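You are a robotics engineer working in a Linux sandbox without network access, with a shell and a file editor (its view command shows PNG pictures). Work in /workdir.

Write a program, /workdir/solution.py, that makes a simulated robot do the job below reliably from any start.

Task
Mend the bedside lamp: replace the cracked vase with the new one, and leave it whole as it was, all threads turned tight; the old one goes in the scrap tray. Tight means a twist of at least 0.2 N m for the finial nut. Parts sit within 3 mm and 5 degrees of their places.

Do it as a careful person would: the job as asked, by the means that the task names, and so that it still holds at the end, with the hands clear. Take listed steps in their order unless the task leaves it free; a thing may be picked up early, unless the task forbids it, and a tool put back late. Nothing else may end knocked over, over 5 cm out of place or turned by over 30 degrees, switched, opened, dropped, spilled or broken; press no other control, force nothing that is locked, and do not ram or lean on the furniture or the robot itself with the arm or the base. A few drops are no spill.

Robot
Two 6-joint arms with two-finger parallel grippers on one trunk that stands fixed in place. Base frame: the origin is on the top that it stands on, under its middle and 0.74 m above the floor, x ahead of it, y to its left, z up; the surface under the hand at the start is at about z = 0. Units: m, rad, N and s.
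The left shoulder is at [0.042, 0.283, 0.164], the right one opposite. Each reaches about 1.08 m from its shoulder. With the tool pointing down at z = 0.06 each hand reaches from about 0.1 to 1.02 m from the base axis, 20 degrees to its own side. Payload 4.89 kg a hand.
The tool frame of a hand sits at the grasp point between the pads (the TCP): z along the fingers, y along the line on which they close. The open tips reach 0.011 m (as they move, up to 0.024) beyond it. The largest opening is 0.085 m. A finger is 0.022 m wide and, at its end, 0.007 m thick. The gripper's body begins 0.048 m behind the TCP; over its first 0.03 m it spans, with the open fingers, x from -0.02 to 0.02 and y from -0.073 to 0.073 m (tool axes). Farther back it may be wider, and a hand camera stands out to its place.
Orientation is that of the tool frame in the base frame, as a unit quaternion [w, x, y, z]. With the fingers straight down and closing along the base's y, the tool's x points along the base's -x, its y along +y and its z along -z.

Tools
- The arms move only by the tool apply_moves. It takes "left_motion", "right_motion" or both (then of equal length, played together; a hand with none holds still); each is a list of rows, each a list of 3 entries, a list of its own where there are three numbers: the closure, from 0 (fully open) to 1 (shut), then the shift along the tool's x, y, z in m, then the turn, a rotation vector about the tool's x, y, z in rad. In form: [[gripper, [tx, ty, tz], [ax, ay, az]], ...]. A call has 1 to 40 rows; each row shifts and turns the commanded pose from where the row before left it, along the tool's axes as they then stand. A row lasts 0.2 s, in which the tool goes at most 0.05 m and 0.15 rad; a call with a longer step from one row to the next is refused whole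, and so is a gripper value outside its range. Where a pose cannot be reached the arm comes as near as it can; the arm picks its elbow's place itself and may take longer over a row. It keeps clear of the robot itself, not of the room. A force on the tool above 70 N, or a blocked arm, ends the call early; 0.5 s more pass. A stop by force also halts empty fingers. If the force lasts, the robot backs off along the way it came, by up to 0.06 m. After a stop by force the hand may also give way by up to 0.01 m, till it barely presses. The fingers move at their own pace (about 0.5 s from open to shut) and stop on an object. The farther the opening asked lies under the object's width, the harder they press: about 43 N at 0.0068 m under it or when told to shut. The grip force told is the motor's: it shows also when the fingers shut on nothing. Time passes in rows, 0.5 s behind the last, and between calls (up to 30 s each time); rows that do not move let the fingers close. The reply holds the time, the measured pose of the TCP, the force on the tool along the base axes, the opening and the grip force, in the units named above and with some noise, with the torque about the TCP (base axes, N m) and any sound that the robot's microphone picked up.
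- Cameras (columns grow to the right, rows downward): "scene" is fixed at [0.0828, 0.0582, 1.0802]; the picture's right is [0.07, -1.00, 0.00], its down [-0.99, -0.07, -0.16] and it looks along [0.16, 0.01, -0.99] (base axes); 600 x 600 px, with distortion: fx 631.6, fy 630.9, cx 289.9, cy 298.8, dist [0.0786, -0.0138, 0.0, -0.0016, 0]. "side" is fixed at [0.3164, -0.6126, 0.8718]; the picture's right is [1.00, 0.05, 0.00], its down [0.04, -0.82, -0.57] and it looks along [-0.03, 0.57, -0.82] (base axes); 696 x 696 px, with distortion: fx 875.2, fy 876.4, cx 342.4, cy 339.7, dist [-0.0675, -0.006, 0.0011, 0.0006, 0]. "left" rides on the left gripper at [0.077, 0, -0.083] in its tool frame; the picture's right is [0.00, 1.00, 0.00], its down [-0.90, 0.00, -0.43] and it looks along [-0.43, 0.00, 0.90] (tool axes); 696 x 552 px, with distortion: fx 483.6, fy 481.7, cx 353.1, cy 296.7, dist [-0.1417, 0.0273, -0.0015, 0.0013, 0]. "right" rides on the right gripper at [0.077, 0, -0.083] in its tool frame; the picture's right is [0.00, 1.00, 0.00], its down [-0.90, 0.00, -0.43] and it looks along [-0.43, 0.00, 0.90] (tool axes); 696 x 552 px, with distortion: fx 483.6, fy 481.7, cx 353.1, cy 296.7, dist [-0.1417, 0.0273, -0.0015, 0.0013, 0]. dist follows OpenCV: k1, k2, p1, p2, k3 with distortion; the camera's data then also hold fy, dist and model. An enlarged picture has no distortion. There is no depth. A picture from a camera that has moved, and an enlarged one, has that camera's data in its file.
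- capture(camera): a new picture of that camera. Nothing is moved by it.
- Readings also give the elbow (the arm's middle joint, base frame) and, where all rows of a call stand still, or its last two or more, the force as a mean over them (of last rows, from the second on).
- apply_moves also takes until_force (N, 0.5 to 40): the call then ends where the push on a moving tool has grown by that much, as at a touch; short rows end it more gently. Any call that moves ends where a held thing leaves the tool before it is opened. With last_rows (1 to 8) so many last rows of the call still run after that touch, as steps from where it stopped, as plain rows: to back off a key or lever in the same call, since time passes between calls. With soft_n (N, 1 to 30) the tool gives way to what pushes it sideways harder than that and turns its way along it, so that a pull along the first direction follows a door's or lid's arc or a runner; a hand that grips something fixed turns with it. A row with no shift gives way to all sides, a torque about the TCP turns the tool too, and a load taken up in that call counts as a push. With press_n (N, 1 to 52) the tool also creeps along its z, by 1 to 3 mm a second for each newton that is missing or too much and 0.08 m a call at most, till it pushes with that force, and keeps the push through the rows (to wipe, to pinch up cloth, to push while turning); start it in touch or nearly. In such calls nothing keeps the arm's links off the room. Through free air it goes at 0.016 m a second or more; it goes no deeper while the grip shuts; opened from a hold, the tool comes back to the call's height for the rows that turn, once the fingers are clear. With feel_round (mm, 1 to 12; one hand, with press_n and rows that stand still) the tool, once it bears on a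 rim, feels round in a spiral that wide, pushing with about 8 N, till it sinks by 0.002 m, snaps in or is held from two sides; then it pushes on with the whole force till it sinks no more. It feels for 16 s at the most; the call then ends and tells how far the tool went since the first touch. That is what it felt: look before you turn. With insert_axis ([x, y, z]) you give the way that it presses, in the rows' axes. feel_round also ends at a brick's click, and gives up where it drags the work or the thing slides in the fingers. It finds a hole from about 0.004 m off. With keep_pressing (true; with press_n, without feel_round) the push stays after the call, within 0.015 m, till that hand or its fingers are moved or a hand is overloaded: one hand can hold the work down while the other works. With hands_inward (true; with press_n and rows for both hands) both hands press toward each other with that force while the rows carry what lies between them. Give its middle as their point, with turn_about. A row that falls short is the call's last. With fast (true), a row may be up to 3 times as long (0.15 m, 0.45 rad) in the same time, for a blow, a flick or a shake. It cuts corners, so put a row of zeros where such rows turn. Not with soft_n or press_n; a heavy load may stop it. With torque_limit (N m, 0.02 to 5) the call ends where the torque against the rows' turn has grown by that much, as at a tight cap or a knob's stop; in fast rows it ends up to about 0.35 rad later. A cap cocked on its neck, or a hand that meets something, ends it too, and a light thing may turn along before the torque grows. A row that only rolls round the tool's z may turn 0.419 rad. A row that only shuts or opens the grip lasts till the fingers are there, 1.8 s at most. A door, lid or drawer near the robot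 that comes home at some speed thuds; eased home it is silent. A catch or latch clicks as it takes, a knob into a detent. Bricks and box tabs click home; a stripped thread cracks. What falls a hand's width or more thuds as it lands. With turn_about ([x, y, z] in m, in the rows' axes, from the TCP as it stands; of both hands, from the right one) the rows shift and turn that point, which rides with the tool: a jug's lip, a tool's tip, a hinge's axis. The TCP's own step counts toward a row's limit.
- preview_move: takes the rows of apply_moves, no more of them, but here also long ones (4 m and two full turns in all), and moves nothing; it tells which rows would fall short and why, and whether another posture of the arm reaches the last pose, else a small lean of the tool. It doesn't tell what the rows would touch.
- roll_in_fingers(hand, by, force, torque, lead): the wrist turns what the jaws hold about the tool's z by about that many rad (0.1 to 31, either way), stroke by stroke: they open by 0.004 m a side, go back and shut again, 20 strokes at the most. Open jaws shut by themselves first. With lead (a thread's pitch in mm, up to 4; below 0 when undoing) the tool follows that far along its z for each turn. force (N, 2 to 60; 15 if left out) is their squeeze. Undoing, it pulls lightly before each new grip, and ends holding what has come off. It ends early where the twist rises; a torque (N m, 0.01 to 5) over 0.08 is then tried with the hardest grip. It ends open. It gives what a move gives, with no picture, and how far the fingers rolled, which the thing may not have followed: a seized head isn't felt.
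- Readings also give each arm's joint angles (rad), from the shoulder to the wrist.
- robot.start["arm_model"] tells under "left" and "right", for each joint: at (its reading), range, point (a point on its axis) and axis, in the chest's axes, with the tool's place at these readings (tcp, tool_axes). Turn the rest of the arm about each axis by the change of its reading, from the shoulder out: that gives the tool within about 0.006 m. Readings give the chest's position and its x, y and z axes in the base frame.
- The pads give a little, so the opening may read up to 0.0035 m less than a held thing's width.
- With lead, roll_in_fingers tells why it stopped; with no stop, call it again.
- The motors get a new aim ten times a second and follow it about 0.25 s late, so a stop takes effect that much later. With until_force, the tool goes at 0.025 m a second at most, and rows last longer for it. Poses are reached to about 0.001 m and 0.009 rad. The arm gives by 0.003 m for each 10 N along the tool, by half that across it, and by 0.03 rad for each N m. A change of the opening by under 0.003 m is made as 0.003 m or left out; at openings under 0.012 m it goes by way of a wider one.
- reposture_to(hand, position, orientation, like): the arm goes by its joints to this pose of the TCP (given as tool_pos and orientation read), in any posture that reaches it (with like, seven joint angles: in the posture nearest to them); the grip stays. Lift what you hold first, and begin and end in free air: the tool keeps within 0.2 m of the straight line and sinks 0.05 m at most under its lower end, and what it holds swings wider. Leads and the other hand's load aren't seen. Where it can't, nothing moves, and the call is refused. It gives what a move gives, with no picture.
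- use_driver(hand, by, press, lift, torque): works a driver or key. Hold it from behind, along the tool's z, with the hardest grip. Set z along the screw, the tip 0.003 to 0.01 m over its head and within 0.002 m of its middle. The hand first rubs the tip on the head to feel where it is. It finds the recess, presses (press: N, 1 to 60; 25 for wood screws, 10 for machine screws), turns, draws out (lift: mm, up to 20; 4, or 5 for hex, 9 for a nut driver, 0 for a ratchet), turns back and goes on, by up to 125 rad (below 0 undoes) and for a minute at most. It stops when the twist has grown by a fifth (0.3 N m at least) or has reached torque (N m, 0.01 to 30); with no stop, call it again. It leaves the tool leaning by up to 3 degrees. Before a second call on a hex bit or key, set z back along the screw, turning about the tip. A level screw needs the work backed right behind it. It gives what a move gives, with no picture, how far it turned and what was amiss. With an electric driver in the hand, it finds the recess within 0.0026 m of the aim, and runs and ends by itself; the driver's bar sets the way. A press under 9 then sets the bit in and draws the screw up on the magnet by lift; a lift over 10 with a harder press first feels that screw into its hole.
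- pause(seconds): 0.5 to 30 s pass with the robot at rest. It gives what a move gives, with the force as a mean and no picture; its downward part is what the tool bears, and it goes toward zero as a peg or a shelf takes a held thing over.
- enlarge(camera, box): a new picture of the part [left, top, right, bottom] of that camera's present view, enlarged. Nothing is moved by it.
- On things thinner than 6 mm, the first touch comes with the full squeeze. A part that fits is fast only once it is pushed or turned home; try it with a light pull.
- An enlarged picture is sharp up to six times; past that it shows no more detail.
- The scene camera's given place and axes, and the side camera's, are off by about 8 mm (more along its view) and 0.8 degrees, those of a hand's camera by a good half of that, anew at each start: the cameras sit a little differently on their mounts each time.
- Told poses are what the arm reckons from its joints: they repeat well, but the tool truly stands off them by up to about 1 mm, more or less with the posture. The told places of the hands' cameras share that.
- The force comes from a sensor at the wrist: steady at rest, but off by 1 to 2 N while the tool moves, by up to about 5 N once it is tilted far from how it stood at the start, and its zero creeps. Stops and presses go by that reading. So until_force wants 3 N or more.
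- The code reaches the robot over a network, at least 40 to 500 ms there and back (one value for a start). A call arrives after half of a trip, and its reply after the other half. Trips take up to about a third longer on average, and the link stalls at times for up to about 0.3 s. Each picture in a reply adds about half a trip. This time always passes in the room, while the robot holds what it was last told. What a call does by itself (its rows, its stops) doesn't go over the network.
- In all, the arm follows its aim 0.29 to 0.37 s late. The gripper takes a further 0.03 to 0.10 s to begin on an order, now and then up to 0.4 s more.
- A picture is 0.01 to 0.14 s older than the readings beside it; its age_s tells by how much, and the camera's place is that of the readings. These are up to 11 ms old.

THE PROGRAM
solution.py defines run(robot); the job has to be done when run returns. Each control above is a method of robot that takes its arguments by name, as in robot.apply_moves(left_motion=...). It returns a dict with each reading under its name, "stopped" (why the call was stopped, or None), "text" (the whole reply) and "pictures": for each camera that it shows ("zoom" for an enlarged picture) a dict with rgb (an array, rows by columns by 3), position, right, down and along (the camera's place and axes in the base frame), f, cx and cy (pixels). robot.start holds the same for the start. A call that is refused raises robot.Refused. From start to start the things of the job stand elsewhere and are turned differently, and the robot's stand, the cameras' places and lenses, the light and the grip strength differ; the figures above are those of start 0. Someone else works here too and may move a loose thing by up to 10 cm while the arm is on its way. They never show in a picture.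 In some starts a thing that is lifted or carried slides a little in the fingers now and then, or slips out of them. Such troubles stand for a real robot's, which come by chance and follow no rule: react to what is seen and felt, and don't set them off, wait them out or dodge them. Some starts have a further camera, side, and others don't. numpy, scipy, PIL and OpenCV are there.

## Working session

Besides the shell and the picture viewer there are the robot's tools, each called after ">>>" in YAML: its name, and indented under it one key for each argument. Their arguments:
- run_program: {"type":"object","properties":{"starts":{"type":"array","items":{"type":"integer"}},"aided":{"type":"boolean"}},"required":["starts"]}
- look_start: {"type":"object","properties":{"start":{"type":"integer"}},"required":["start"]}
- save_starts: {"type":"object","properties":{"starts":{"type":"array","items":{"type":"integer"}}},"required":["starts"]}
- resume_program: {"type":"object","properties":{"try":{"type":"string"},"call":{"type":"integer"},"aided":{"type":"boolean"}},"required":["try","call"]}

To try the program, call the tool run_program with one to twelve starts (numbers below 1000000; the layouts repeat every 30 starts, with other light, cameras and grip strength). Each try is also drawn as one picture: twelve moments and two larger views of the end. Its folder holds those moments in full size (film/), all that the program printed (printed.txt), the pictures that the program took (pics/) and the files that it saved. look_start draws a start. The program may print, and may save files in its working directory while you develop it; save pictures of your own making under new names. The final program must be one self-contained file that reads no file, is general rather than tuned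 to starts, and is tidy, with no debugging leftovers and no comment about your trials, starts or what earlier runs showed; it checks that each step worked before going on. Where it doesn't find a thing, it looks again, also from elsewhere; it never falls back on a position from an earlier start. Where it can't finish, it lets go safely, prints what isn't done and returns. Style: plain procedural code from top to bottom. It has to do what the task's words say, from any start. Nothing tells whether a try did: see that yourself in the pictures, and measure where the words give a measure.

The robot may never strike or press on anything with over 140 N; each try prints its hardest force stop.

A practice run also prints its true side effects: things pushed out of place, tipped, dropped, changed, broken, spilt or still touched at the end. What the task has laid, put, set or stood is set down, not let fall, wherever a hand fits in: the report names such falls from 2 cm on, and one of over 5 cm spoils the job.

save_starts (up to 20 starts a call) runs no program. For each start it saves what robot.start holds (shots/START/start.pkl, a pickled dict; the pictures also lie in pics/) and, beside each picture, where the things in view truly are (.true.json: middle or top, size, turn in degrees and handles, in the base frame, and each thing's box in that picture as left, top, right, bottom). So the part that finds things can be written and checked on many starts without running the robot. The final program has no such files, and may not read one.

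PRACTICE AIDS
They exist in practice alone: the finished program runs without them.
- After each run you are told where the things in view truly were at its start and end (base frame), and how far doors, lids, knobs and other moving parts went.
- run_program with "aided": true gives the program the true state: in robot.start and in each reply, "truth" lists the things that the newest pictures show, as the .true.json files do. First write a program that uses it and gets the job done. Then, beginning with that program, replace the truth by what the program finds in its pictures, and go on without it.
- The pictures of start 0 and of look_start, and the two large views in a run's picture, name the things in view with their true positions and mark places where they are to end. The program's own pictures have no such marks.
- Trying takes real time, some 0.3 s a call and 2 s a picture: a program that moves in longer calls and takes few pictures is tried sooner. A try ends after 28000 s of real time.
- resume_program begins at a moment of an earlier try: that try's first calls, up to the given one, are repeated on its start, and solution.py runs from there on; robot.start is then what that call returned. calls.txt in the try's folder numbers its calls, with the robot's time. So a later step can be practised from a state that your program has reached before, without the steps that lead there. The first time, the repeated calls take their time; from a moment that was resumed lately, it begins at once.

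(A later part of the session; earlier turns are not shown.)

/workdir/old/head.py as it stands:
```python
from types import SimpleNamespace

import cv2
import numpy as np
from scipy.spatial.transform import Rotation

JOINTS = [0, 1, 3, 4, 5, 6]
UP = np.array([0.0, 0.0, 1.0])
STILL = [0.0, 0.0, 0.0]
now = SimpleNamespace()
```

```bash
        move(hand, [np.r_[shoulder(hand) + 0.52 * heading(turn) + 0.3 * UP, turn - 0.25, 0] for turn in np.array([1.3, 0.8, 0.3])])
        if not now.mount[hand].any():
            views = [look_at(hand, now.things["foot"][0], 0.36, (0.0, -0.3), turn) for turn in (1.2, -1.2)]
            fit(SHAPES["foot"], now.things["foot"], [view for view in views if view], [0] * 6,
                (0.016, 0.012, 0.008, 0.005, 0.003, 0.002), pieces_of(now.stack), calibrate=True)
        above = locate(hand, name, centre(name))
        held = upright(now.things[name]) and grasp_upright(hand, name, grip, 0.06, above)
    if held is None:
        raise Stuck(f"neither hand can get at the {name}")
    if held and raise_to(hand, 0.04):
        set_aside(hand, grip)
    if now.held:
        give_up_hold(hand)
    if hand == "left":
        rest(hand)


def give_up_hold(hand):
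    """After a slip or a failed step: whatever is in the fingers is lowered to a touch and let go."""
    name = now.held
    if gripping(hand):
        lower(hand, max(held_pose(hand)[0][2], 0) + 0.02, 0.004)
    let_go(hand, 0.085)
    origin, axes = now.things[name]
    now.things[name] = origin * (1, 1, 0), rot(np.arctan2(axes[1, 0], axes[0, 0]) * UP)
    if np.linalg.norm((origin - now.things["foot"][0])[:2]) < 0.03 and hand == "right":
        view = look_at(hand, seat(name) + 0.02 * UP, 0.25, (0.3, 0.0), 0.4)
        if view and on_rod(name, view):
            now.stack.append(name)
            set_lamp(now.things["foot"][0])


def take_from_table(name):
    for _ in range(6):
        above = locate("right", name, centre(name))
        if not upright(now.things[name]):
            stand_up(name, above)
            continue
        held = grasp_upright("right", name, GRIPS[name], ROD_TOP + 0.03, above)
        if held:
            return True
        if held is None:
            shift_nearer(name, above)
    raise Stuck(f"the {name} could not be picked up")


def stand_up(name, above):
    raise Stuck(f"the {name} lies on its side")


# ---------------------------------------------------------------- work at the rod

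def spin(angle, grip, stride, lead=0.0):
    count = int(np.ceil(abs(angle) / stride))
    return [[grip, [0.0, 0.0, lead * angle / count / (2 * np.pi)], [0.0, 0.0, angle / count]]] * count


def wrist_roll():
    return now.reading["right_joint angles"][-1]


def regrip(roll):
    """Lets the finial go, rolls the wrist to this reading and takes hold again."""
    loose = closure(0.038)
    play("right", [[loose, STILL, STILL]] + spin(roll - wrist_roll(), loose, 0.4) + [[loose, STILL, STILL], [1.0, STILL, STILL]])


def on_thread():
    """Pulls lightly on the finial; tells whether it holds."""
    before = now.reading["right_force"][2]
    play("right", [[1.0, [0.0, 0.0, -0.002], STILL]])
    holds = now.reading["right_force"][2] < min(before, now.free_force) - 2.0 or now.reading["right_force"][2] < now.free_force - 3.0
    if holds:
        play("right", [[1.0, [0.0, 0.0, 0.002], STILL]])
    return holds


def unscrew():
    for _ in range(14):
        play("right", spin(-STROKE / 2 - wrist_roll(), 1.0, 0.4, PITCH))
        if not on_thread():
            if move("right", [shifted(where("right"), 0.012 * UP)], 0.001, until_force=5) or not gripping("right"):
                return
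        regrip(STROKE / 2)
    raise Stuck("the finial does not come off")


def check_lamp(view, covers):
    """Follows the lamp's foot if it has shifted."""
    old = now.things["foot"]
    pose, match = fit(SHAPES["foot"], old, [view], [0.01, 0.01, 0, 0, 0, 0], (0.008, 0.005, 0.003, 0.002, 0.0015), covers)
    if match > 0.7 and np.linalg.norm(pose[0] - old[0]) > 0.0017:
        set_lamp(pose[0])


def rod_stances(name, hold, turn):
    """The hand's poses at the part's seat. The shade keeps its turn; the finial leaves the wrist a whole stroke."""
    azimuths = None
    if name == "finial":
        azimuths = [bearing("right", seat(name)) + turn * STROKE / 2]
    elif name == "shade":
        azimuths = rotvec(now.shade_axes)[2] + (np.arange(-6, 7) * np.pi / 3 if turn < 0 else
                                                np.arange(-3, 4) * 2 * np.pi / 3 - rotvec(attitude(np.float64(0), np.float64(0)) @ hold[1])[2])
    return stances("right", hold, seat(name), GRIPS[name][4], ROD_TOP + 0.03 - SEAT[name], lamp_parts() + [name], azimuths)


def take_from_rod(name):
    grip = GRIPS[name]
    for _ in range(3):
        first = seat(name)
        pose = approach("right", rod_stances(name, grip_hold(grip), -1), grip[4], ROD_TOP + 0.03 - SEAT[name])
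        if pose is None:
            raise Stuck(f"the hand can't get at the {name}")
        view = look("right")
        if grip[0]:
            check_lamp(view, pieces_of(now.stack))
        if not on_rod(name, view):
            continue
        pose = shifted(pose, seat(name) - first)
        move("right", [pose], 0.005, until_force=6)
        settle("right", pose)
        now.free_force = now.reading["right_force"][2]
        if close_on("right", name, now.things[name]):
            now.stack.remove(name)
            if name == "finial":
                unscrew()
            return
        let_go("right", grip[4])
        set_lamp(now.things["foot"][0])
    raise Stuck(f"the {name} could not be taken off the rod")


def over_rod(name):
    """Carries the held part over the rod's top. Gives the hand's azimuth there, or None."""
    for pose in rod_stances(name, now.hold, 1)[:10]:
        path = route("right", shifted(pose, (ROD_TOP + 0.03 - SEAT[name]) * UP), [pose, backed(pose, STANDOFF)])
        if path:
            if not (move("right", path) and still_held("right")):
                return None
            if GRIPS[name][0]:
                check_lamp(look("right"), pieces_of(now.stack) + placed(SHAPES[name], held_pose("right")))
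            return pose[3]
    raise Stuck(f"the {name} can't be brought over the rod")


def trial_places(name, azimuth):
    """Poses that hold the part's hole just over the rod: first the likeliest, then others round it."""
    lattice = [np.array([a + b % 2 / 2, 0.87 * b]) * 0.0012 for a in range(-4, 5) for b in range(-3, 4)]
    for count, (ahead, across) in enumerate(sorted(lattice, key=lambda shift: np.hypot(shift[0], 1.4 * shift[1]))[:24]):
        if count and not (still_held("right") if count % 4 == 0 else gripping("right")):
            return
        mouth = now.things["foot"][0] + ahead * heading(azimuth) + across * heading(azimuth + np.pi / 2)
        pose = holding_pose(now.hold, mouth + (ROD_TOP + 0.006 - (0.08 if name == "shade" else 0)) * UP, azimuth)
        if move("right", [at_height(pose, max(where("right")[2], pose[2]))]):
            move("right", [pose], 0.005, until_force=4)
            settle("right", pose)
            yield pose


def thread(name):
    """Puts the held part over the rod and slides it down to its seat; tells whether it is there."""
    azimuth = over_rod(name)
    if azimuth is None:
        return False
    for pose in trial_places(name, azimuth):
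        if not lower("right", 0.014, 0.0015):
            break
        move("right", [shifted(where("right"), (pose[2] - where("right")[2]) * UP)])
    else:
        return False
    for _ in range(6):
        depth = held_pose("right")[0][2] - SEAT[name]
        if not gripping("right"):
            return False
        if lower("right", depth + 0.006, 0.004, until_force=5, soft_n=2) and held_pose("right")[0][2] < SEAT[name] + 0.004:
            break
        if not still_held("right"):
            return False
    else:
        return False
    let_go("right", GRIPS[name][4])
    now.stack.append(name)
    now.things[name] = seat(name), now.shade_axes if name == "shade" else np.eye(3)
    return on_rod(name, look("right"))


def twist():
    return -now.robot.pause(seconds=0.5)["right_wrist_torque"][2]


def screw_on(name):
    """Starts the held finial on its thread and turns it tight; tells whether it is."""
    azimuth = over_rod(name)
    if azimuth is None:
        return False
    for pose in trial_places(name, azimuth):
        now.free_force = now.reading["right_force"][2]
        lower("right", 0.02, 0.0015)
        play("right", spin(STROKE / 2 - wrist_roll(), 1.0, 0.3, PITCH), press_n=5)
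        if on_thread():
            break
        move("right", [at_height(where("right"), pose[2])])
    else:
        return False
    tight = False
    for _ in range(12):
        if wrist_roll() > STROKE / 2 - 0.4:
            regrip(-STROKE / 2)
        if not play("right", spin(STROKE / 2 - wrist_roll(), 1.0, 0.2, PITCH), torque_limit=0.25):
            tight = tighten()
            if tight:
                break
    let_go("right", GRIPS[name][4])
    now.stack.append(name)
    set_lamp(now.things["foot"][0])
    return tight and on_rod(name, look("right"))


def tighten():
    """Takes a fresh grip and turns slowly till the wrist measures well over the twist asked for."""
    regrip(min(wrist_roll(), STROKE / 2 - 1.2))
    play("right", spin(0.6, 1.0, 0.02), torque_limit=0.35)
    return bool(now.reading["stopped"]) and "torque" in now.reading["stopped"]


def scrap(name):
    """Stands the held part in the tray; tells whether it is there."""
    for _ in range(4):
        point = now.things["tray"][0] + 0.004 * UP
        for pose in stances("right", now.hold, point, 0.085, 0.1, [name])[:10]:
            watch = backed(shifted(pose, 0.04 * UP), 0.1)
            path = route("right", watch, [shifted(pose, 0.06 * UP), pose, backed(pose, STANDOFF)])
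            if path:
                break
        else:
            raise Stuck("the hand can't get to the tray")
        if not (move("right", path) and still_held("right")):
            return False
        now.things[name] = held_pose("right")
        if not seen_in_place("tray", [look("right")]):
            tray = recognise("tray", overview(VANTAGES[1]))
            now.things["tray"] = tray or now.things["tray"]
            continue
        if not (move("right", [shifted(pose, 0.06 * UP)]) and set_down("right", pose, point, 0.085)):
            return False
        view = look("right")
        return evidence(name, now.things[name], [view]) > 0.25
    raise Stuck("the tray is nowhere to be seen")


def put_aside(name):
    return set_aside("right")


# ---------------------------------------------------------------- the job

def bring(name, deliver):
    """Takes a part from wherever it is and delivers it. After a slip or a miss, it is found and taken anew."""
    for _ in range(5):
        if name in now.stack:
            take_from_rod(name)
            lifted = raise_to("right", ROD_TOP + 0.03)
        else:
            lifted = take_from_table(name) and raise_to("right", 0.04)
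        if lifted and deliver(name):
            return
        if now.held and gripping("right") and raise_to("right", ROD_TOP + 0.03):
            set_aside("right")
        if now.held:
            give_up_hold("right")
    raise Stuck(f"the {name} did not get to its place")


def run(robot):
    now.robot, now.reading = robot, robot.start
    now.grip, now.mount, now.green = dict.fromkeys(SIDE, 0.0), {hand: np.zeros(6) for hand in SIDE}, {}
    now.things, now.stack, now.held = {}, [], None
    steps = [("finial", put_aside), ("shade", put_aside), ("diffuser", put_aside), ("cap", put_aside), ("old vase", scrap),
             ("new vase", thread), ("cap", thread), ("diffuser", thread), ("shade", thread), ("finial", screw_on)]
    try:
        survey()
        while steps:
            bring(*steps[0])
            steps.pop(0)
        print("The lamp is mended and the cracked vase is in the scrap tray.")
    except (Stuck, robot.Refused) as trouble:
        print(f"Stopped: {trouble}. Not done:", ", ".join(f"{step.__name__.replace('_', ' ')} the {name}" for name, step in steps))
        for hand in SIDE:
            if now.held and now.grip[hand] == 1.0:
                give_up_hold(hand)
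    move("right", [shifted(where("right"), 0.08 * UP)])
E
cat >> src/head.py <<'E'
VANTAGES = [[(0.46, -0.36, 0.48, 0.0, -0.4), (0.36, -0.1, 0.5, 0.0, -0.4), (0.24, 0.16, 0.44, 1.2, -0.1)],
            [(0.2, 0.05, 0.45, 2.2, 0.0), (0.33, 0.1, 0.45, 0.6, 0.0), (0.42, -0.25, 0.42, 1.2, -0.2), (0.45, -0.3, 0.45, -1.8, 0.0)]]
E
cat > src/debug.py <<'E'


# ================= development only
import pickle,functools,time as _time,traceback
_TN={'finial':'finial nut','shade':'pleated bedside shade','diffuser':'opal diffuser','cap':'brass vase cap','old vase':'cracked vase','new vase':'new vase','foot':'weighted lamp foot','tray':'old scrap','leaflet':'leaflet'}
_HT={'finial':.030,'shade':.096,'diffuser':.070,'cap':.014,'old vase':.085,'new vase':.085,'foot':.219,'leaflet':.265}
_T={}; _D=SimpleNamespace(depth=0,n=0,f=None,ev=[])
def _log(s): _D.f.write('%6.1f %s%s\n'%(now.reading['time'],' '*_D.depth,s)); _D.f.flush()
def _fmt(a):
    if isinstance(a,SimpleNamespace): return 'view%d'%getattr(a,'n',0)
    if isinstance(a,np.ndarray): return str(np.round(a,4).tolist()) if a.size<7 else ('ax%s'%np.round(a[:,2],2).tolist() if a.shape==(3,3) else '..')
    if isinstance(a,(list,tuple)): return '('+','.join(map(_fmt,a[:3]))+(',..%d'%len(a) if len(a)>3 else '')+')'
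    if isinstance(a,float): return '%.3f'%a
    return getattr(a,'__name__',str(a))
def _upd(r):
    for t in r.get('truth') or []:
        for k,v in _TN.items():
            if t['name']==v:
                old=_T.get(k); _T[k]=t; c='top' if k=='tray' else 'centre'
                if old and k!=now.held and np.linalg.norm(np.array(old[c])-t[c])>0.004: _log('!! MOVED %s %s -> %s tilt %s'%(k,old[c],t[c],t.get('tilt'))); _D.ev.append('moved:%s@%d'%(k,now.reading['time']))
def _err(n,pose):
    if n not in _T or n=='tray': return ''
    return ' err %s tilt %s'%(np.round((pose[0]+pose[1][:,2]*_HT[n]/2-_T[n]['centre'])*1000,1).tolist(),_T[n].get('tilt'))
def _wrap(name):
    g=globals(); f=g[name]
    @functools.wraps(f)
    def w(*a,**k):
        big=name in('bring','survey','locate','take_from_rod','take_from_table','set_aside','thread','screw_on','scrap','shift_nearer','stand_up','give_up_hold','unscrew','tighten','calibrate_on_lamp')
        if big: _log('> %s %s'%(name,' '.join(map(_fmt,a))))
        if name in('shift_nearer','stand_up','give_up_hold'): _D.ev.append('%s:%s@%d'%(name,now.held or a[0],now.reading['time']))
        _D.depth+=big; hold=getattr(now,'hold',None)
        try: r=f(*a,**k)
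        finally: _D.depth-=big
        x=''
        if name in('seen_in_place',) and a[0] in now.things: x=_err(a[0],now.things[a[0]])
        if name=='locate': x=_err(a[1],now.things[a[1]])
        if name=='still_held' and now.held:
            x=_err(now.held,held_pose(a[0]))
            if now.hold is not hold: x+=' SLID %s'%np.round((now.hold[0]-hold[0])*1000,1); _D.ev.append('slid:%s@%d'%(now.held,now.reading['time']))
        if name=='calibrate_on_lamp': x=' mount %s lamp %s'%(np.round(now.mount['right']*1000,1),now.things.get('foot',[0])[0])
        if name=='route': _log('route %s -> %s'%(_fmt(a[1]),r and [round(p[2],2) for p in r]))
        elif name=='reachable':
            if not r: _log('UNREACHABLE %s'%_fmt(a[1][-1]))
        elif not big or r not in(None,True) or x: _log('%s %s -> %s%s'%(name,' '.join(_fmt(v) for v in a[:2] if not big),_fmt(r),x))
        if name in('thread','screw_on','scrap','set_aside','seen_in_place','on_rod') and not r: _D.ev.append('%s-no:%s@%d'%(name,a[0],now.reading['time']))
        if name=='lower' and r and abs(a[1]-.014)<1e-6: _D.ev.append('peck:'+now.held[:3])
        return r
    g[name]=w
for _n in 'bring survey locate take_from_rod take_from_table set_aside thread screw_on scrap shift_nearer stand_up give_up_hold unscrew tighten calibrate_on_lamp recognise seen_in_place on_rod still_held route reachable lower on_thread'.split(): _wrap(_n)
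_refit=refit; _evidence=evidence
def refit(name,pose,views,covers,*a):
    r=_refit(name,pose,views,covers,*a)
    if not a: _log('  refit %s score %.2f moved %.1f'%(name,r[1],np.linalg.norm(r[0][0]-pose[0])*1000))
    return r
_on_rod=on_rod
def on_rod(name,view):
    found,m=fit(SHAPES[name],(seat(name),np.eye(3)),[view],[0.001,0.001,0.01,0,0,0],(0.006,0.004,0.002)); _log('  rod %s ev %.2f match %.2f dz %.1f'%(name,evidence(name,found,[view]),m,(found[0][2]-SEAT[name])*1000))
    return _on_rod(name,view)
class _Robot:
    def __init__(s,r): s.r=r; s.start=r.start; s.Refused=r.Refused
    def __getattr__(s,n):
        def call(**k):
            r=getattr(s.r,n)(**k); _D.calls+=1
            if n=='apply_moves':
                h='right' if 'right_motion' in k else 'left'; now.reading=r
                ex=[l[:130] for l in r['text'].split('\n') if not l.startswith(('left_','right_','chest','time','right joints','left joints','head pan')) and 'changed by as much' not in l]
                _log('  #%d %s %s F%s T%s w%.4f %s'%(_D.calls,h[0],_fmt(where(h)),r[h+'_force'],r[h+'_wrist_torque'][2],r[h+'_grip_width'],('STOP ' if r['stopped'] else '')+' '.join(ex)))
                if 'heard' in r['text']: _D.ev.append('heard:%s@%d'%(r['text'].split('heard:')[1].split('\n')[0].strip(),r['time']))
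                if _D.state: pickle.dump({k:v for k,v in vars(now).items() if k not in('robot','reading','bare','table')},open('state%04d.pkl'%_D.calls,'wb'))
            _upd(r)
            if n=='capture':
                cam=k['camera']; _D.n+=1; p=dict(r['pictures'][cam]); p['rgb']=cv2.imencode('.png',p['rgb'][:,:,::-1])[1]
                pickle.dump((p,dict({k:v for k,v in now.reading.items() if k not in('pictures','text','truth')},state={k:v for k,v in vars(now).items() if k not in('robot','reading','bare','table')},call=_D.calls),dict(_T)),open('s%03d_%s_.pkl'%(_D.n,cam),'wb'))
            return r
        return call
_look=look
def look(hand):
    v=_look(hand); v.n=_D.n; _log('  view%d #%d'%(v.n,_D.calls)); return v
_run=run
def run(robot):
    _D.f=open('log.txt','w'); _D.calls=0; _D.state=False; _D.ev=[]; now.held=None; now.reading=robot.start; _upd(robot.start); t=_time.process_time()
    try: _run(_Robot(robot))
    except Exception: print(traceback.format_exc()[-700:])
    if hasattr(now,'bare'): pickle.dump((now.bare,now.table),open('table.pkl','wb'))
    print('cpu %d'%(_time.process_time()-t),' '.join(_D.ev)[-500:])
E
cat > mk.sh <<'E'
#!/bin/sh
cd /workdir/src && cat head.py shapes.py motion.py see.py plan.py job.py "$@" > ../solution.py && python3 -m pyflakes ../solution.py 2>/dev/null; python3 -c "import ast;ast.parse(open('../solution.py').read())"
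E
chmod +x mk.sh; ./mk.sh debug.py; wc solution.py
```

```text
 1256  7038 59056 solution.py
```

```bash
cd /workdir && cat mk.sh && wc -l src/*.py && cat src/head.py src/shapes.py src/motion.py
```

```text
#!/bin/sh
cd /workdir/src && cat head.py shapes.py motion.py see.py plan.py job.py "$@" > ../solution.py && python3 -m pyflakes ../solution.py 2>/dev/null; python3 -c "import ast;ast.parse(open('../solution.py').read())"
  208 src/aided.py
   26 src/collect.py
   85 src/debug.py
   17 src/head.py
  549 src/job.py
  126 src/motion.py
  151 src/plan.py
  281 src/see.py
   47 src/shapes.py
   10 src/x.py
    8 src/y.py
 1508 total
from types import SimpleNamespace

import cv2
import numpy as np
from scipy.spatial import cKDTree
from scipy.spatial.transform import Rotation

UP = np.array([0.0, 0.0, 1.0])
STILL = [0.0, 0.0, 0.0]
SIDE = {"right": 1, "left": -1}
now = SimpleNamespace()
CELL = 0.004
STANDOFF = 0.08
PITCH = 0.0015
STROKE = 5.6
VANTAGES = [[(0.46, -0.36, 0.48, 0.0, -0.4), (0.36, -0.1, 0.5, 0.0, -0.4), (0.24, 0.16, 0.44, 1.2, -0.1)],
            [(0.2, 0.05, 0.45, 2.2, 0.0), (0.33, 0.1, 0.45, 0.6, 0.0), (0.42, -0.25, 0.42, 1.2, -0.2), (0.45, -0.3, 0.45, -1.8, 0.0)]]


# ---------------------------------------------------------------- the things

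def lathe(*profile):
    """A convex piece as rings of points, turned from (radius, height) pairs in mm."""
    angles = np.linspace(0, 2 * np.pi, 48, endpoint=False)
    return np.array([np.c_[r * np.cos(angles), r * np.sin(angles), np.full(48, h)] for r, h in profile]) / 1000


def loft(*profile):
    """A convex piece as rings of points, from rectangles given as (half length, half width, height) in mm."""
    square = np.linspace([(1, 1), (-1, 1), (-1, -1), (1, -1)], [(-1, 1), (-1, -1), (1, -1), (1, 1)], 24, False, axis=1)
    return np.array([np.c_[square.reshape(-1, 2) * (x, y), np.full(96, h)] for x, y, h in profile]) / 1000


VASE = [lathe((16.5, 0), (26, 12), (27.8, 32), (26.8, 47.5), (16.2, 68)), lathe((16, 79.5), (18.8, 85))]
SHAPES = {
    "foot": [lathe((65.6, 0), (65.8, 11.3), (54.5, 19.8), (15, 24)), lathe((4.6, 24), (4.7, 218))],
    "old vase": VASE,
    "new vase": VASE,
    "cap": [lathe((20.5, 0), (21, 8.8), (11, 14))],
    "diffuser": [lathe((16.2, 0), (24.1, 14.1), (24.1, 55.9), (16.2, 70))],
    "shade": [lathe((86.5, 2.7), (48.4, 82)), lathe((11.3, 80), (11.4, 96))],
    "finial": [lathe((11.5, 0), (13, 4), (13.5, 15.5), (9.7, 21.7), (1.5, 30))],
    "tray": [loft((75, 65, 0), (75, 65, 30))],
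    "leaflet": [loft((96, 210, 0), (1, 210, 265))],
}
MATERIAL = {"foot": "tan", "old vase": "teal", "new vase": "teal", "cap": "brass", "diffuser": "grey", "shade": "tan",
            "finial": "brass", "tray": "grey", "leaflet": "grey"}
SEAT = {"old vase": 0.024, "new vase": 0.024, "cap": 0.109, "diffuser": 0.123, "shade": 0.113, "finial": 0.209}
ROD_TOP = 0.219
LEANS = {"old vase": (1.6, 1.8, np.pi), "new vase": (1.6, 1.8, np.pi), "cap": (np.pi / 2, 2.5, np.pi),
         "diffuser": (np.pi / 2,), "shade": (), "finial": (np.pi / 2, 2.3)}

# Grips: the hand's tilt, the height on the part that is gripped, that point's x and z in the tool's axes, the opening.
# The rod rises through a part's middle, so the low parts are taken from the side, with the palm clear of it.
GRIPS = {"old vase": (0.68, 0.032, 0, 0.010, 0.085), "new vase": (0.68, 0.032, 0, 0.010, 0.085),
         "cap": (0.45, 0.005, 0.005, 0.0205, 0.075), "diffuser": (0.68, 0.030, 0, 0.008, 0.085),
         "shade": (0, 0.096, 0, 0.014, 0.045), "finial": (0, 0.011, 0, 0.016, 0.05)}
TOP_GRIPS = dict(GRIPS, **{"old vase": (0, 0.08, 0, 0.008, 0.075), "new vase": (0, 0.08, 0, 0.008, 0.075),
                           "cap": (0, 0.005, 0, 0.019, 0.065), "diffuser": (0, 0.045, 0, 0.01, 0.075)})

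# The hand's body and camera as spheres (x, y, z, radius) in the tool's axes.
HAND = np.array([(0, 0.055, -0.04, 0.02), (0, -0.055, -0.04, 0.02), (0, 0.05, -0.07, 0.023), (0, -0.05, -0.07, 0.023),
                 (0, 0, -0.08, 0.033), (0, 0, -0.115, 0.04), (0, 0, -0.16, 0.042), (0, 0, -0.2, 0.05),
                 (0.085, 0, -0.097, 0.028), (0.055, 0, -0.125, 0.02)])


# ---------------------------------------------------------------- geometry
# A hand's pose is [x, y, z, azimuth, tilt]: the fingers lean by the tilt from straight down toward the azimuth and
# close along a level line. A thing's pose is (the middle of its bottom, its axes).

def rot(vector):
    return Rotation.from_rotvec(vector).as_matrix()


def rotvec(matrix):
    return Rotation.from_matrix(matrix).as_rotvec()


def unit(v):
    return v / np.linalg.norm(v, axis=-1, keepdims=True)


def wrap(angle, period=2 * np.pi):
    return (angle + period / 2) % period - period / 2


def ramp(value, low, high):
    return np.clip((value - low) / (high - low), 0, 1)


def heading(azimuth):
    return np.stack([np.cos(azimuth), np.sin(azimuth), 0 * azimuth], -1)


def attitude(azimuth, tilt):
    ahead, sin, cos = heading(azimuth), np.sin(tilt)[..., None], np.cos(tilt)[..., None]
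    return np.stack([-cos * ahead - sin * UP, np.cross(UP, ahead), sin * ahead - cos * UP], -1)


def frame(pose):
    return pose[..., :3], attitude(pose[..., 3], pose[..., 4])


def shifted(pose, shift):
    return pose + np.r_[shift, 0, 0]


def at_height(pose, height):
    return shifted(pose, (height - pose[2]) * UP)


def backed(pose, distance):
    return shifted(pose, -distance * frame(pose)[1][:, 2])


def chained(outer, inner):
    return outer[0] + outer[1] @ inner[0], outer[1] @ inner[1]


def relative(outer, pose):
    return outer[1].T @ (pose[0] - outer[0]), outer[1].T @ pose[1]


def in_steps(path, stride, turn):
    """The poses of a path after its first, with more between them."""
    poses = []
    for start, end in zip(path, path[1:]):
        count = max(np.linalg.norm((end - start)[:3]) / stride, np.linalg.norm((end - start)[3:]) / turn, 1)
        poses += list(np.linspace(start, end, int(np.ceil(count)) + 1)[1:])
    return np.array(poses)


# ---------------------------------------------------------------- moving

def tool_frame(hand):
    w, x, y, z = now.reading[hand + "_orientation"]
    return np.array(now.reading[hand + "_tool_pos"]), Rotation.from_quat([x, y, z, w]).as_matrix()


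def where(hand):
    position, axes = tool_frame(hand)
    angles = now.reading[hand + "_joint angles"]
    rough = SIDE[hand] * (angles[0] - angles[-1])
    azimuth = rough + wrap(np.arctan2(-axes[0, 1], axes[1, 1]) - rough)
    return np.r_[position, azimuth, np.arctan2(axes[:, 2] @ heading(azimuth), -axes[2, 2])]


def closure(opening):
    return float(np.clip(1 - opening / 0.085, 0, 1))


def as_rows(hand, poses):
    last, rows = tool_frame(hand), []
    for pose in poses:
        shift, turn = relative(last, frame(pose))
        rows.append([now.grip[hand], shift.tolist(), rotvec(turn).tolist()])
        last = frame(pose)
    return rows


def play(hand, rows, **options):
    """Plays the rows; tells whether they ran to their end."""
    for first in range(0, len(rows), 40):
        now.reading = now.robot.apply_moves(**{hand + "_motion": rows[first:first + 40]}, **options)
        now.grip[hand] = rows[first:first + 40][-1][0]
        if now.reading["stopped"] or "out of reach" in now.reading["text"]:
            return False
    return True


def move(hand, path, stride=0.04, **options):
    return play(hand, as_rows(hand, in_steps([where(hand), *path], stride, 0.13)), **options)


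def settle(hand, pose):
    """Takes out what is left between the tool and the pose after a move."""
    for _ in range(3):
        gap = pose - where(hand)
        if np.linalg.norm(gap[:3]) < 0.0005 and np.abs(gap[3:]).max() < 0.006:
            break
        move(hand, [pose - 0.25 * gap])


def set_fingers(hand, opening):
    play(hand, [[closure(opening), STILL, STILL]] * 2)


def reachable(hand, path):
    poses = in_steps([where(hand), *path], 0.3, 0.9)
    return "short" not in now.robot.preview_move(**{hand + "_motion": as_rows(hand, poses)})["text"]
```

```bash
cd /workdir && cat src/see.py
```

```text
# ---------------------------------------------------------------- pictures

def placed(pieces, pose):
    return [piece.reshape(-1, 3) @ pose[1].T + pose[0] for piece in pieces]


def finger_pieces(hand):
    """Convex pieces that enclose the fingers and their links."""
    half = now.reading[hand + "_grip_width"] / 2
    tip = 0.0255 - 7 * half * half
    sections = [(0.012, half - 0.001, half + 0.012, tip), (0.012, half - 0.001, half + 0.012, tip - 0.04),
                (0.02, 0.01, 0.075, -0.05)]
    corners = [[(x, y, z) for x in (-wide, wide) for y in (inner, outer)] for wide, inner, outer, z in sections]
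    pieces = [np.array(corners[k:k + 2]) * (1, side, 1) for k in (0, 1) for side in (-1, 1)]
    return placed(pieces, tool_frame(hand))


def as_view(picture, hand):
    """A picture as colour ratios against the table's green, which shadows and the camera's cast leave alone."""
    logs = np.log(cv2.GaussianBlur(picture["rgb"].astype(np.float32), (0, 0), 0.8) + 6)
    colour = np.dstack([logs[..., 0] - logs[..., 1], logs[..., 2] - logs[..., 1], logs[..., 1]])
    ratios = colour[::4, ::4, :2].reshape(-1, 2)
    green = now.green.get(hand, np.array([-0.2, -0.17]))
    for radius in (0.07, 0.07) if hand in now.green else (0.17, 0.12, 0.07):
        near = np.linalg.norm(ratios - green, axis=1) < radius
        if near.mean() > 0.1:
            green = np.median(ratios[near], axis=0)
    now.green.setdefault(hand, green)
    colour[..., :2] -= green
    axes = Rotation.from_matrix(np.c_[picture["right"], picture["down"], picture["along"]]).as_matrix()
    return SimpleNamespace(colour=colour, focal=(picture["f"], picture["fy"]), middle=(picture["cx"], picture["cy"]),
                           dist=picture["dist"], hand=hand, told=(picture["position"], axes), fingers=finger_pieces(hand))


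def look(hand):
    return as_view(now.robot.capture(camera=hand)["pictures"][hand], hand)


def camera_frame(view):
    mount = now.mount[view.hand]
    return chained(view.told, (mount[:3], rot(mount[3:])))


def rays(view, points):
    """Points in the camera's undistorted image coordinates."""
    position, axes = camera_frame(view)
    local = (points - position) @ axes
    return (local[..., :2] / np.maximum(local[..., 2:], 0.005)).astype(np.float32)


def pixels(view, points):
    x, y = np.moveaxis(np.clip(rays(view, points), -1.3, 1.3), -1, 0)
    k1, k2, p1, p2, k3 = view.dist
    r2 = x * x + y * y
    scale = 1 + r2 * (k1 + r2 * (k2 + r2 * k3))
    u = x * scale + 2 * p1 * x * y + p2 * (r2 + 2 * x * x)
    v = y * scale + p1 * (r2 + 2 * y * y) + 2 * p2 * x * y
    return view.focal[0] * u + view.middle[0], view.focal[1] * v + view.middle[1]


def covered(view, points, pieces):
    """Which points lie within the outline of one of the convex pieces."""
    flat = rays(view, points)
    result = np.zeros(flat.shape[:-1], bool)
    for piece in pieces:
        hull = cv2.convexHull(rays(view, piece))[:, 0]
        near = ((flat > hull.min(0)) & (flat < hull.max(0))).all(-1) & ~result
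        inward = (np.roll(hull, -1, 0) - hull)[:, ::-1] * (-1, 1)
        result[near] = (flat[near] @ inward.T > (inward * hull).sum(1)).all(-1)
    return result


def colours(view, points, covers=()):
    """The colours at a two-dimensional array of points, and which of the points the camera has in sight."""
    u, v = pixels(view, points)
    height, width = view.colour.shape[:2]
    shown = (u > 1) & (u < width - 2) & (v > 1) & (v < height - 2)
    shown[shown] = ~covered(view, points[shown], [*view.fingers, *covers])
    return cv2.remap(view.colour, u.astype(np.float32), v.astype(np.float32), cv2.INTER_LINEAR), shown


def likeness(colour, material):
    """How much colours look like a material, from 0 to 1."""
    red, blue = colour[..., 0], colour[..., 1]
    if material == "table":
        return ramp(np.hypot(red, blue), 0.17, 0.09)
    if material == "teal":
        return ramp(blue - red, 0.15, 0.35) * ramp(red, 0.0, -0.15)
    if material == "brass":
        return ramp(red - blue, 0.5, 0.8) * ramp(blue, -0.1, -0.3)
    if material == "tan":
        return ramp(red, 0.25, 0.38) * ramp(red - blue, 0.25, 0.4)
    return ramp(red + blue, 0.12, 0.24) * ramp(np.abs(red - blue), 0.4, 0.25)


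# ---------------------------------------------------------------- fitting shapes to pictures

def outline(view, pieces):
    """Points along the outlines of the convex pieces as this camera sees them, with their outward normals."""
    eye = camera_frame(view)[0]
    points, normals = [], []
    for piece in pieces:
        corners = piece[cv2.convexHull(rays(view, piece), returnPoints=False)[:, 0]]
        sides = np.roll(corners, -1, 0) - corners
        lengths = np.linalg.norm(np.cross(sides, unit(corners - eye)), axis=1) + 1e-9
        ends = np.cumsum(lengths)
        places = np.linspace(0, ends[-1], int(250 * np.sqrt(ends[-1])), endpoint=False)
        side = np.searchsorted(ends, places)
        points.append(corners[side] + sides[side] * (1 - (ends[side] - places) / lengths[side])[:, None])
        normals.append(unit(np.cross(sides[side], points[-1] - eye)))
    return np.vstack(points), np.vstack(normals)


def edges(view, points, normals, reach, covers):
    """How far out along each normal the picture's edge lies, how much to trust that, and whether it is in sight."""
    reach = np.maximum(reach, 0.01 * np.linalg.norm(points - camera_frame(view)[0], axis=1))
    offsets = np.linspace(-1.25, 1.25, 41)
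    colour, shown = colours(view, points[:, None] + (normals * reach[:, None])[:, None] * offsets[:, None], covers)
    sums = np.cumsum(np.dstack([colour * [1, 1, 0.3], likeness(colour, "table"), shown]), axis=1)
    means = (sums[:, 4:] - sums[:, :-4]) / 4
    inside, outside, middles = means[:, :-5], means[:, 5:], offsets[5:-4]
    step = np.linalg.norm((outside - inside)[..., :3], axis=2) * (np.minimum(inside, outside)[..., 4] > 0.9)
    best = np.argmax(np.sqrt(step) * (1.5 + outside[..., 3] - inside[..., 3]) * (1 - 0.4 * middles ** 2), axis=1)
    rows = np.arange(len(points))
    around = np.clip(best[:, None] + np.arange(-3, 4), 1, len(middles) - 2)
    best = around[rows, np.argmax(step[rows[:, None], around], axis=1)]
    before, peak, after = (step[rows, best + k] for k in (-1, 0, 1))
    shift = np.clip((after - before) / (2 * np.maximum(2 * peak - before - after, 1e-6)), -1, 1)
    sighted = shown[:, 16:25].all(1)
    return (middles[best] + shift * 0.0625) * reach, ramp(peak, 0.04, 0.16) * sighted, sighted


def fit(pieces, pose, views, spread, reaches, covers=(), calibrate=False):
    """Shifts and turns a shape till its outline lies on the pictures' edges.

    The spread tells how free each of its six motions is. With calibrate, the camera's mount is solved for as well.
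    Gives the pose and the share of the outline in sight that found its edge."""
    spread = np.r_[spread, [0.006 * calibrate] * 3, [0.012 * calibrate] * 3]
    moved = np.zeros(12)
    for reach in reaches:
        found = []
        for view in views:
            eye, axes = camera_frame(view)
            points, normals = outline(view, placed(pieces, pose))
            slopes = np.c_[normals, np.cross(points - pose[0], normals), -normals @ axes, np.cross(normals, points - eye) @ axes]
            found.append((slopes * spread, *edges(view, points, normals, reach, covers)))
        slopes, gaps, trust, sighted = (np.concatenate(part) for part in zip(*found))
        step = np.zeros(12)
        for scale in reach * np.array([1.0, 0.7, 0.5, 0.35, 0.25, 0.25]):
            weights = trust / (1 + ((gaps - slopes @ step) / scale) ** 2) ** 2 / (3 * scale) ** 2
            step = np.linalg.solve(slopes.T * weights @ slopes + np.eye(12), slopes.T @ (weights * gaps) - moved)
        match = trust[np.abs(gaps - slopes @ step) < 0.6 * reach].sum() / max(sighted.sum(), 30)
        moved += step
        step *= spread
        pose = pose[0] + step[:3], rot(step[3:6]) @ pose[1]
        now.mount[views[0].hand] += step[6:]
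    return pose, match


def evidence(name, pose, views, covers=()):
    """How well the colours inside and outside its outline bear out that the thing is there, up to 1."""
    gains = []
    for view in views:
        points, normals = outline(view, placed(SHAPES[name][:1], pose))
        depths = np.array([-0.007, -0.0035, 0.0035, 0.007])
        colour, shown = colours(view, points[:, None] + normals[:, None] * depths[:, None], covers)
        own = likeness(colour, MATERIAL[name]) - likeness(colour, "table")
        gains += list((own @ -np.sign(depths) / 4)[shown.all(1)])
    return sum(gains) / max(len(gains), 30)


# ---------------------------------------------------------------- finding things

def cells(height):
    xs, ys = np.arange(-0.2, 0.9, CELL), np.arange(-0.9, 0.7, CELL)
    return np.stack(np.meshgrid(xs, ys, [height], indexing="ij"), -1)[:, :, 0]


def chart_table(views):
    """Notes where bare table is to be seen, and how far the table reaches."""
    bare = np.zeros(cells(0).shape[:2], bool)
    for view in views:
        colour, shown = colours(view, cells(0))
        bare |= shown & (likeness(colour, "table") > 0.5)
    bare = cv2.morphologyEx(cv2.medianBlur(bare.astype(np.uint8), 5), cv2.MORPH_OPEN, np.ones((5, 5), np.uint8))
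    _, labels, stats, _ = cv2.connectedComponentsWithStats(bare)
    now.bare = (labels == 1 + np.argmax(stats[1:, cv2.CC_STAT_AREA])).astype(np.uint8)
    now.table = cv2.fillConvexPoly(0 * now.bare, cv2.convexHull(cv2.findNonZero(now.bare)), 1)


def resting(name, place, yaw=0.0, lean=0.0):
    """The pose of a thing that rests on the table with its middle over the place, leaning toward the yaw."""
    axes = rot(yaw * UP) @ rot([0, lean, 0])
    points = np.vstack(placed(SHAPES[name], (np.zeros(3), axes)))
    middle = (points.max(0) + points.min(0)) / 2
    return np.array([place[0] - middle[0], place[1] - middle[1], -points[:, 2].min() * (lean > 0)]), axes


def likely_places(name, views, height, yaws, covers, count):
    """Places and yaws where a patch of the thing's size and colour lies at this height with table round it."""
    grid = cells(height)
    own, table, seen = np.zeros((3, *grid.shape[:2]), np.float32)
    for view in views:
        colour, shown = colours(view, grid, covers)
        shown &= now.table > 0
        own += shown * likeness(colour, MATERIAL[name])
        table += shown * likeness(colour, "table")
        seen += shown
    scores = []
    for yaw in yaws:
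        corners = placed(SHAPES[name], (np.zeros(3), rot(yaw * UP)))[0][:, 1::-1] / CELL
        half = int(np.abs(corners).max()) + 8
        inner = cv2.fillConvexPoly(np.zeros((2 * half + 1,) * 2), cv2.convexHull((corners * 0.9 + half).round().astype(np.int32)), 1)
        ring = cv2.dilate(inner, np.ones((15, 15))) - cv2.dilate(inner, np.ones((5, 5)))
        means = [cv2.filter2D(values, -1, part / part.sum()) / np.maximum(cv2.filter2D(seen, -1, part / part.sum()), 0.5)
                 for values, part in ((own, inner), (table, inner), (table, ring))]
        scores.append(means[0] * (1 + means[2] - means[1]))
    scores, found = np.array(scores), []
    while len(found) < count and scores.max() > 0.2:
        k, i, j = np.unravel_index(np.argmax(scores), scores.shape)
        found.append((grid[i, j], yaws[k]))
        scores[:, np.linalg.norm(grid - grid[i, j], axis=2) < half * CELL] = 0
    return found


def pieces_of(names):
    return [piece for name in names for piece in placed(SHAPES[name], now.things[name])]


def centre(name):
    points = np.vstack(pieces_of([name]))
    return (points.max(0) + points.min(0)) / 2


def upright(pose):
    return pose[1][2, 2] > 0.99


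def covers_of(name, view):
    """The pieces of other things that may stand between this camera and a thing on the table."""
    eye = camera_frame(view)[0]
    others = [other for other in now.things if other != name and (other != "tray" or name not in SEAT)]
    pieces = pieces_of(others)
    if name not in now.things:
        return pieces
    distance = np.linalg.norm(centre(name) - eye)
    return [piece for piece in pieces if np.linalg.norm(piece.mean(0) - eye) < distance]


def refit(name, pose, views, covers, reaches=(0.008, 0.005, 0.003, 0.002, 0.0015)):
    """Fits a thing that rests on something level. Gives its pose and how well the pictures bear it out."""
    turning = 0.0 if name in SEAT and upright(pose) else 0.3
    pose, match = fit(SHAPES[name], pose, views, [0.03, 0.03, 0, 0, 0, turning], reaches, covers)
    return pose, 0.7 * evidence(name, pose, views, covers) + 0.3 * match


def recognise(name, views, leans=(0.0,), bottom=0.0):
    """The pose at which the pictures show the thing, or None."""
    covers = pieces_of(other for other in now.things if other != name and (other, name) != ("tray", "old vase"))
    yaws = [0.0] if name in SEAT else np.arange(-np.pi / 2, np.pi / 2, 0.1)
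    height = bottom + (0.0 if name == "leaflet" else 0.4 * SHAPES[name][0][-1, 0, 2])
    best, best_score = None, 0.45
    for place, facing in likely_places(name, views, height, yaws, covers, 3):
        for lean in leans:
            for yaw in np.arange(12) * np.pi / 6 if 0 < lean < 3 else [facing]:
                origin, axes = resting(name, place, yaw, lean)
                pose, score = refit(name, (origin + bottom * UP, axes), views, covers, (0.016, 0.01, 0.006, 0.003))
                if score - 0.03 * (lean > 0) > best_score:
                    best, best_score = pose, score - 0.03 * (lean > 0)
    return best


def with_spokes(pose, view):
    """The shade's pose, turned by the least that puts its x axis on one of its three spokes."""
    turns = np.radians(np.arange(-60, 60, 0.5))
    spokes = heading(turns[:, None] + np.arange(3) * 2 * np.pi / 3)[:, :, None] * np.linspace(0.018, 0.04, 12)[:, None]
    colour, shown = colours(view, (spokes.reshape(len(turns), -1, 3) + 0.082 * UP) @ pose[1].T + pose[0])
    brass = (likeness(colour, "brass") * shown).sum(1)
    return pose[0], pose[1] @ rot(turns[np.argmax(np.convolve(np.tile(brass, 3), np.hanning(15), "same")[240:480])] * UP)
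```

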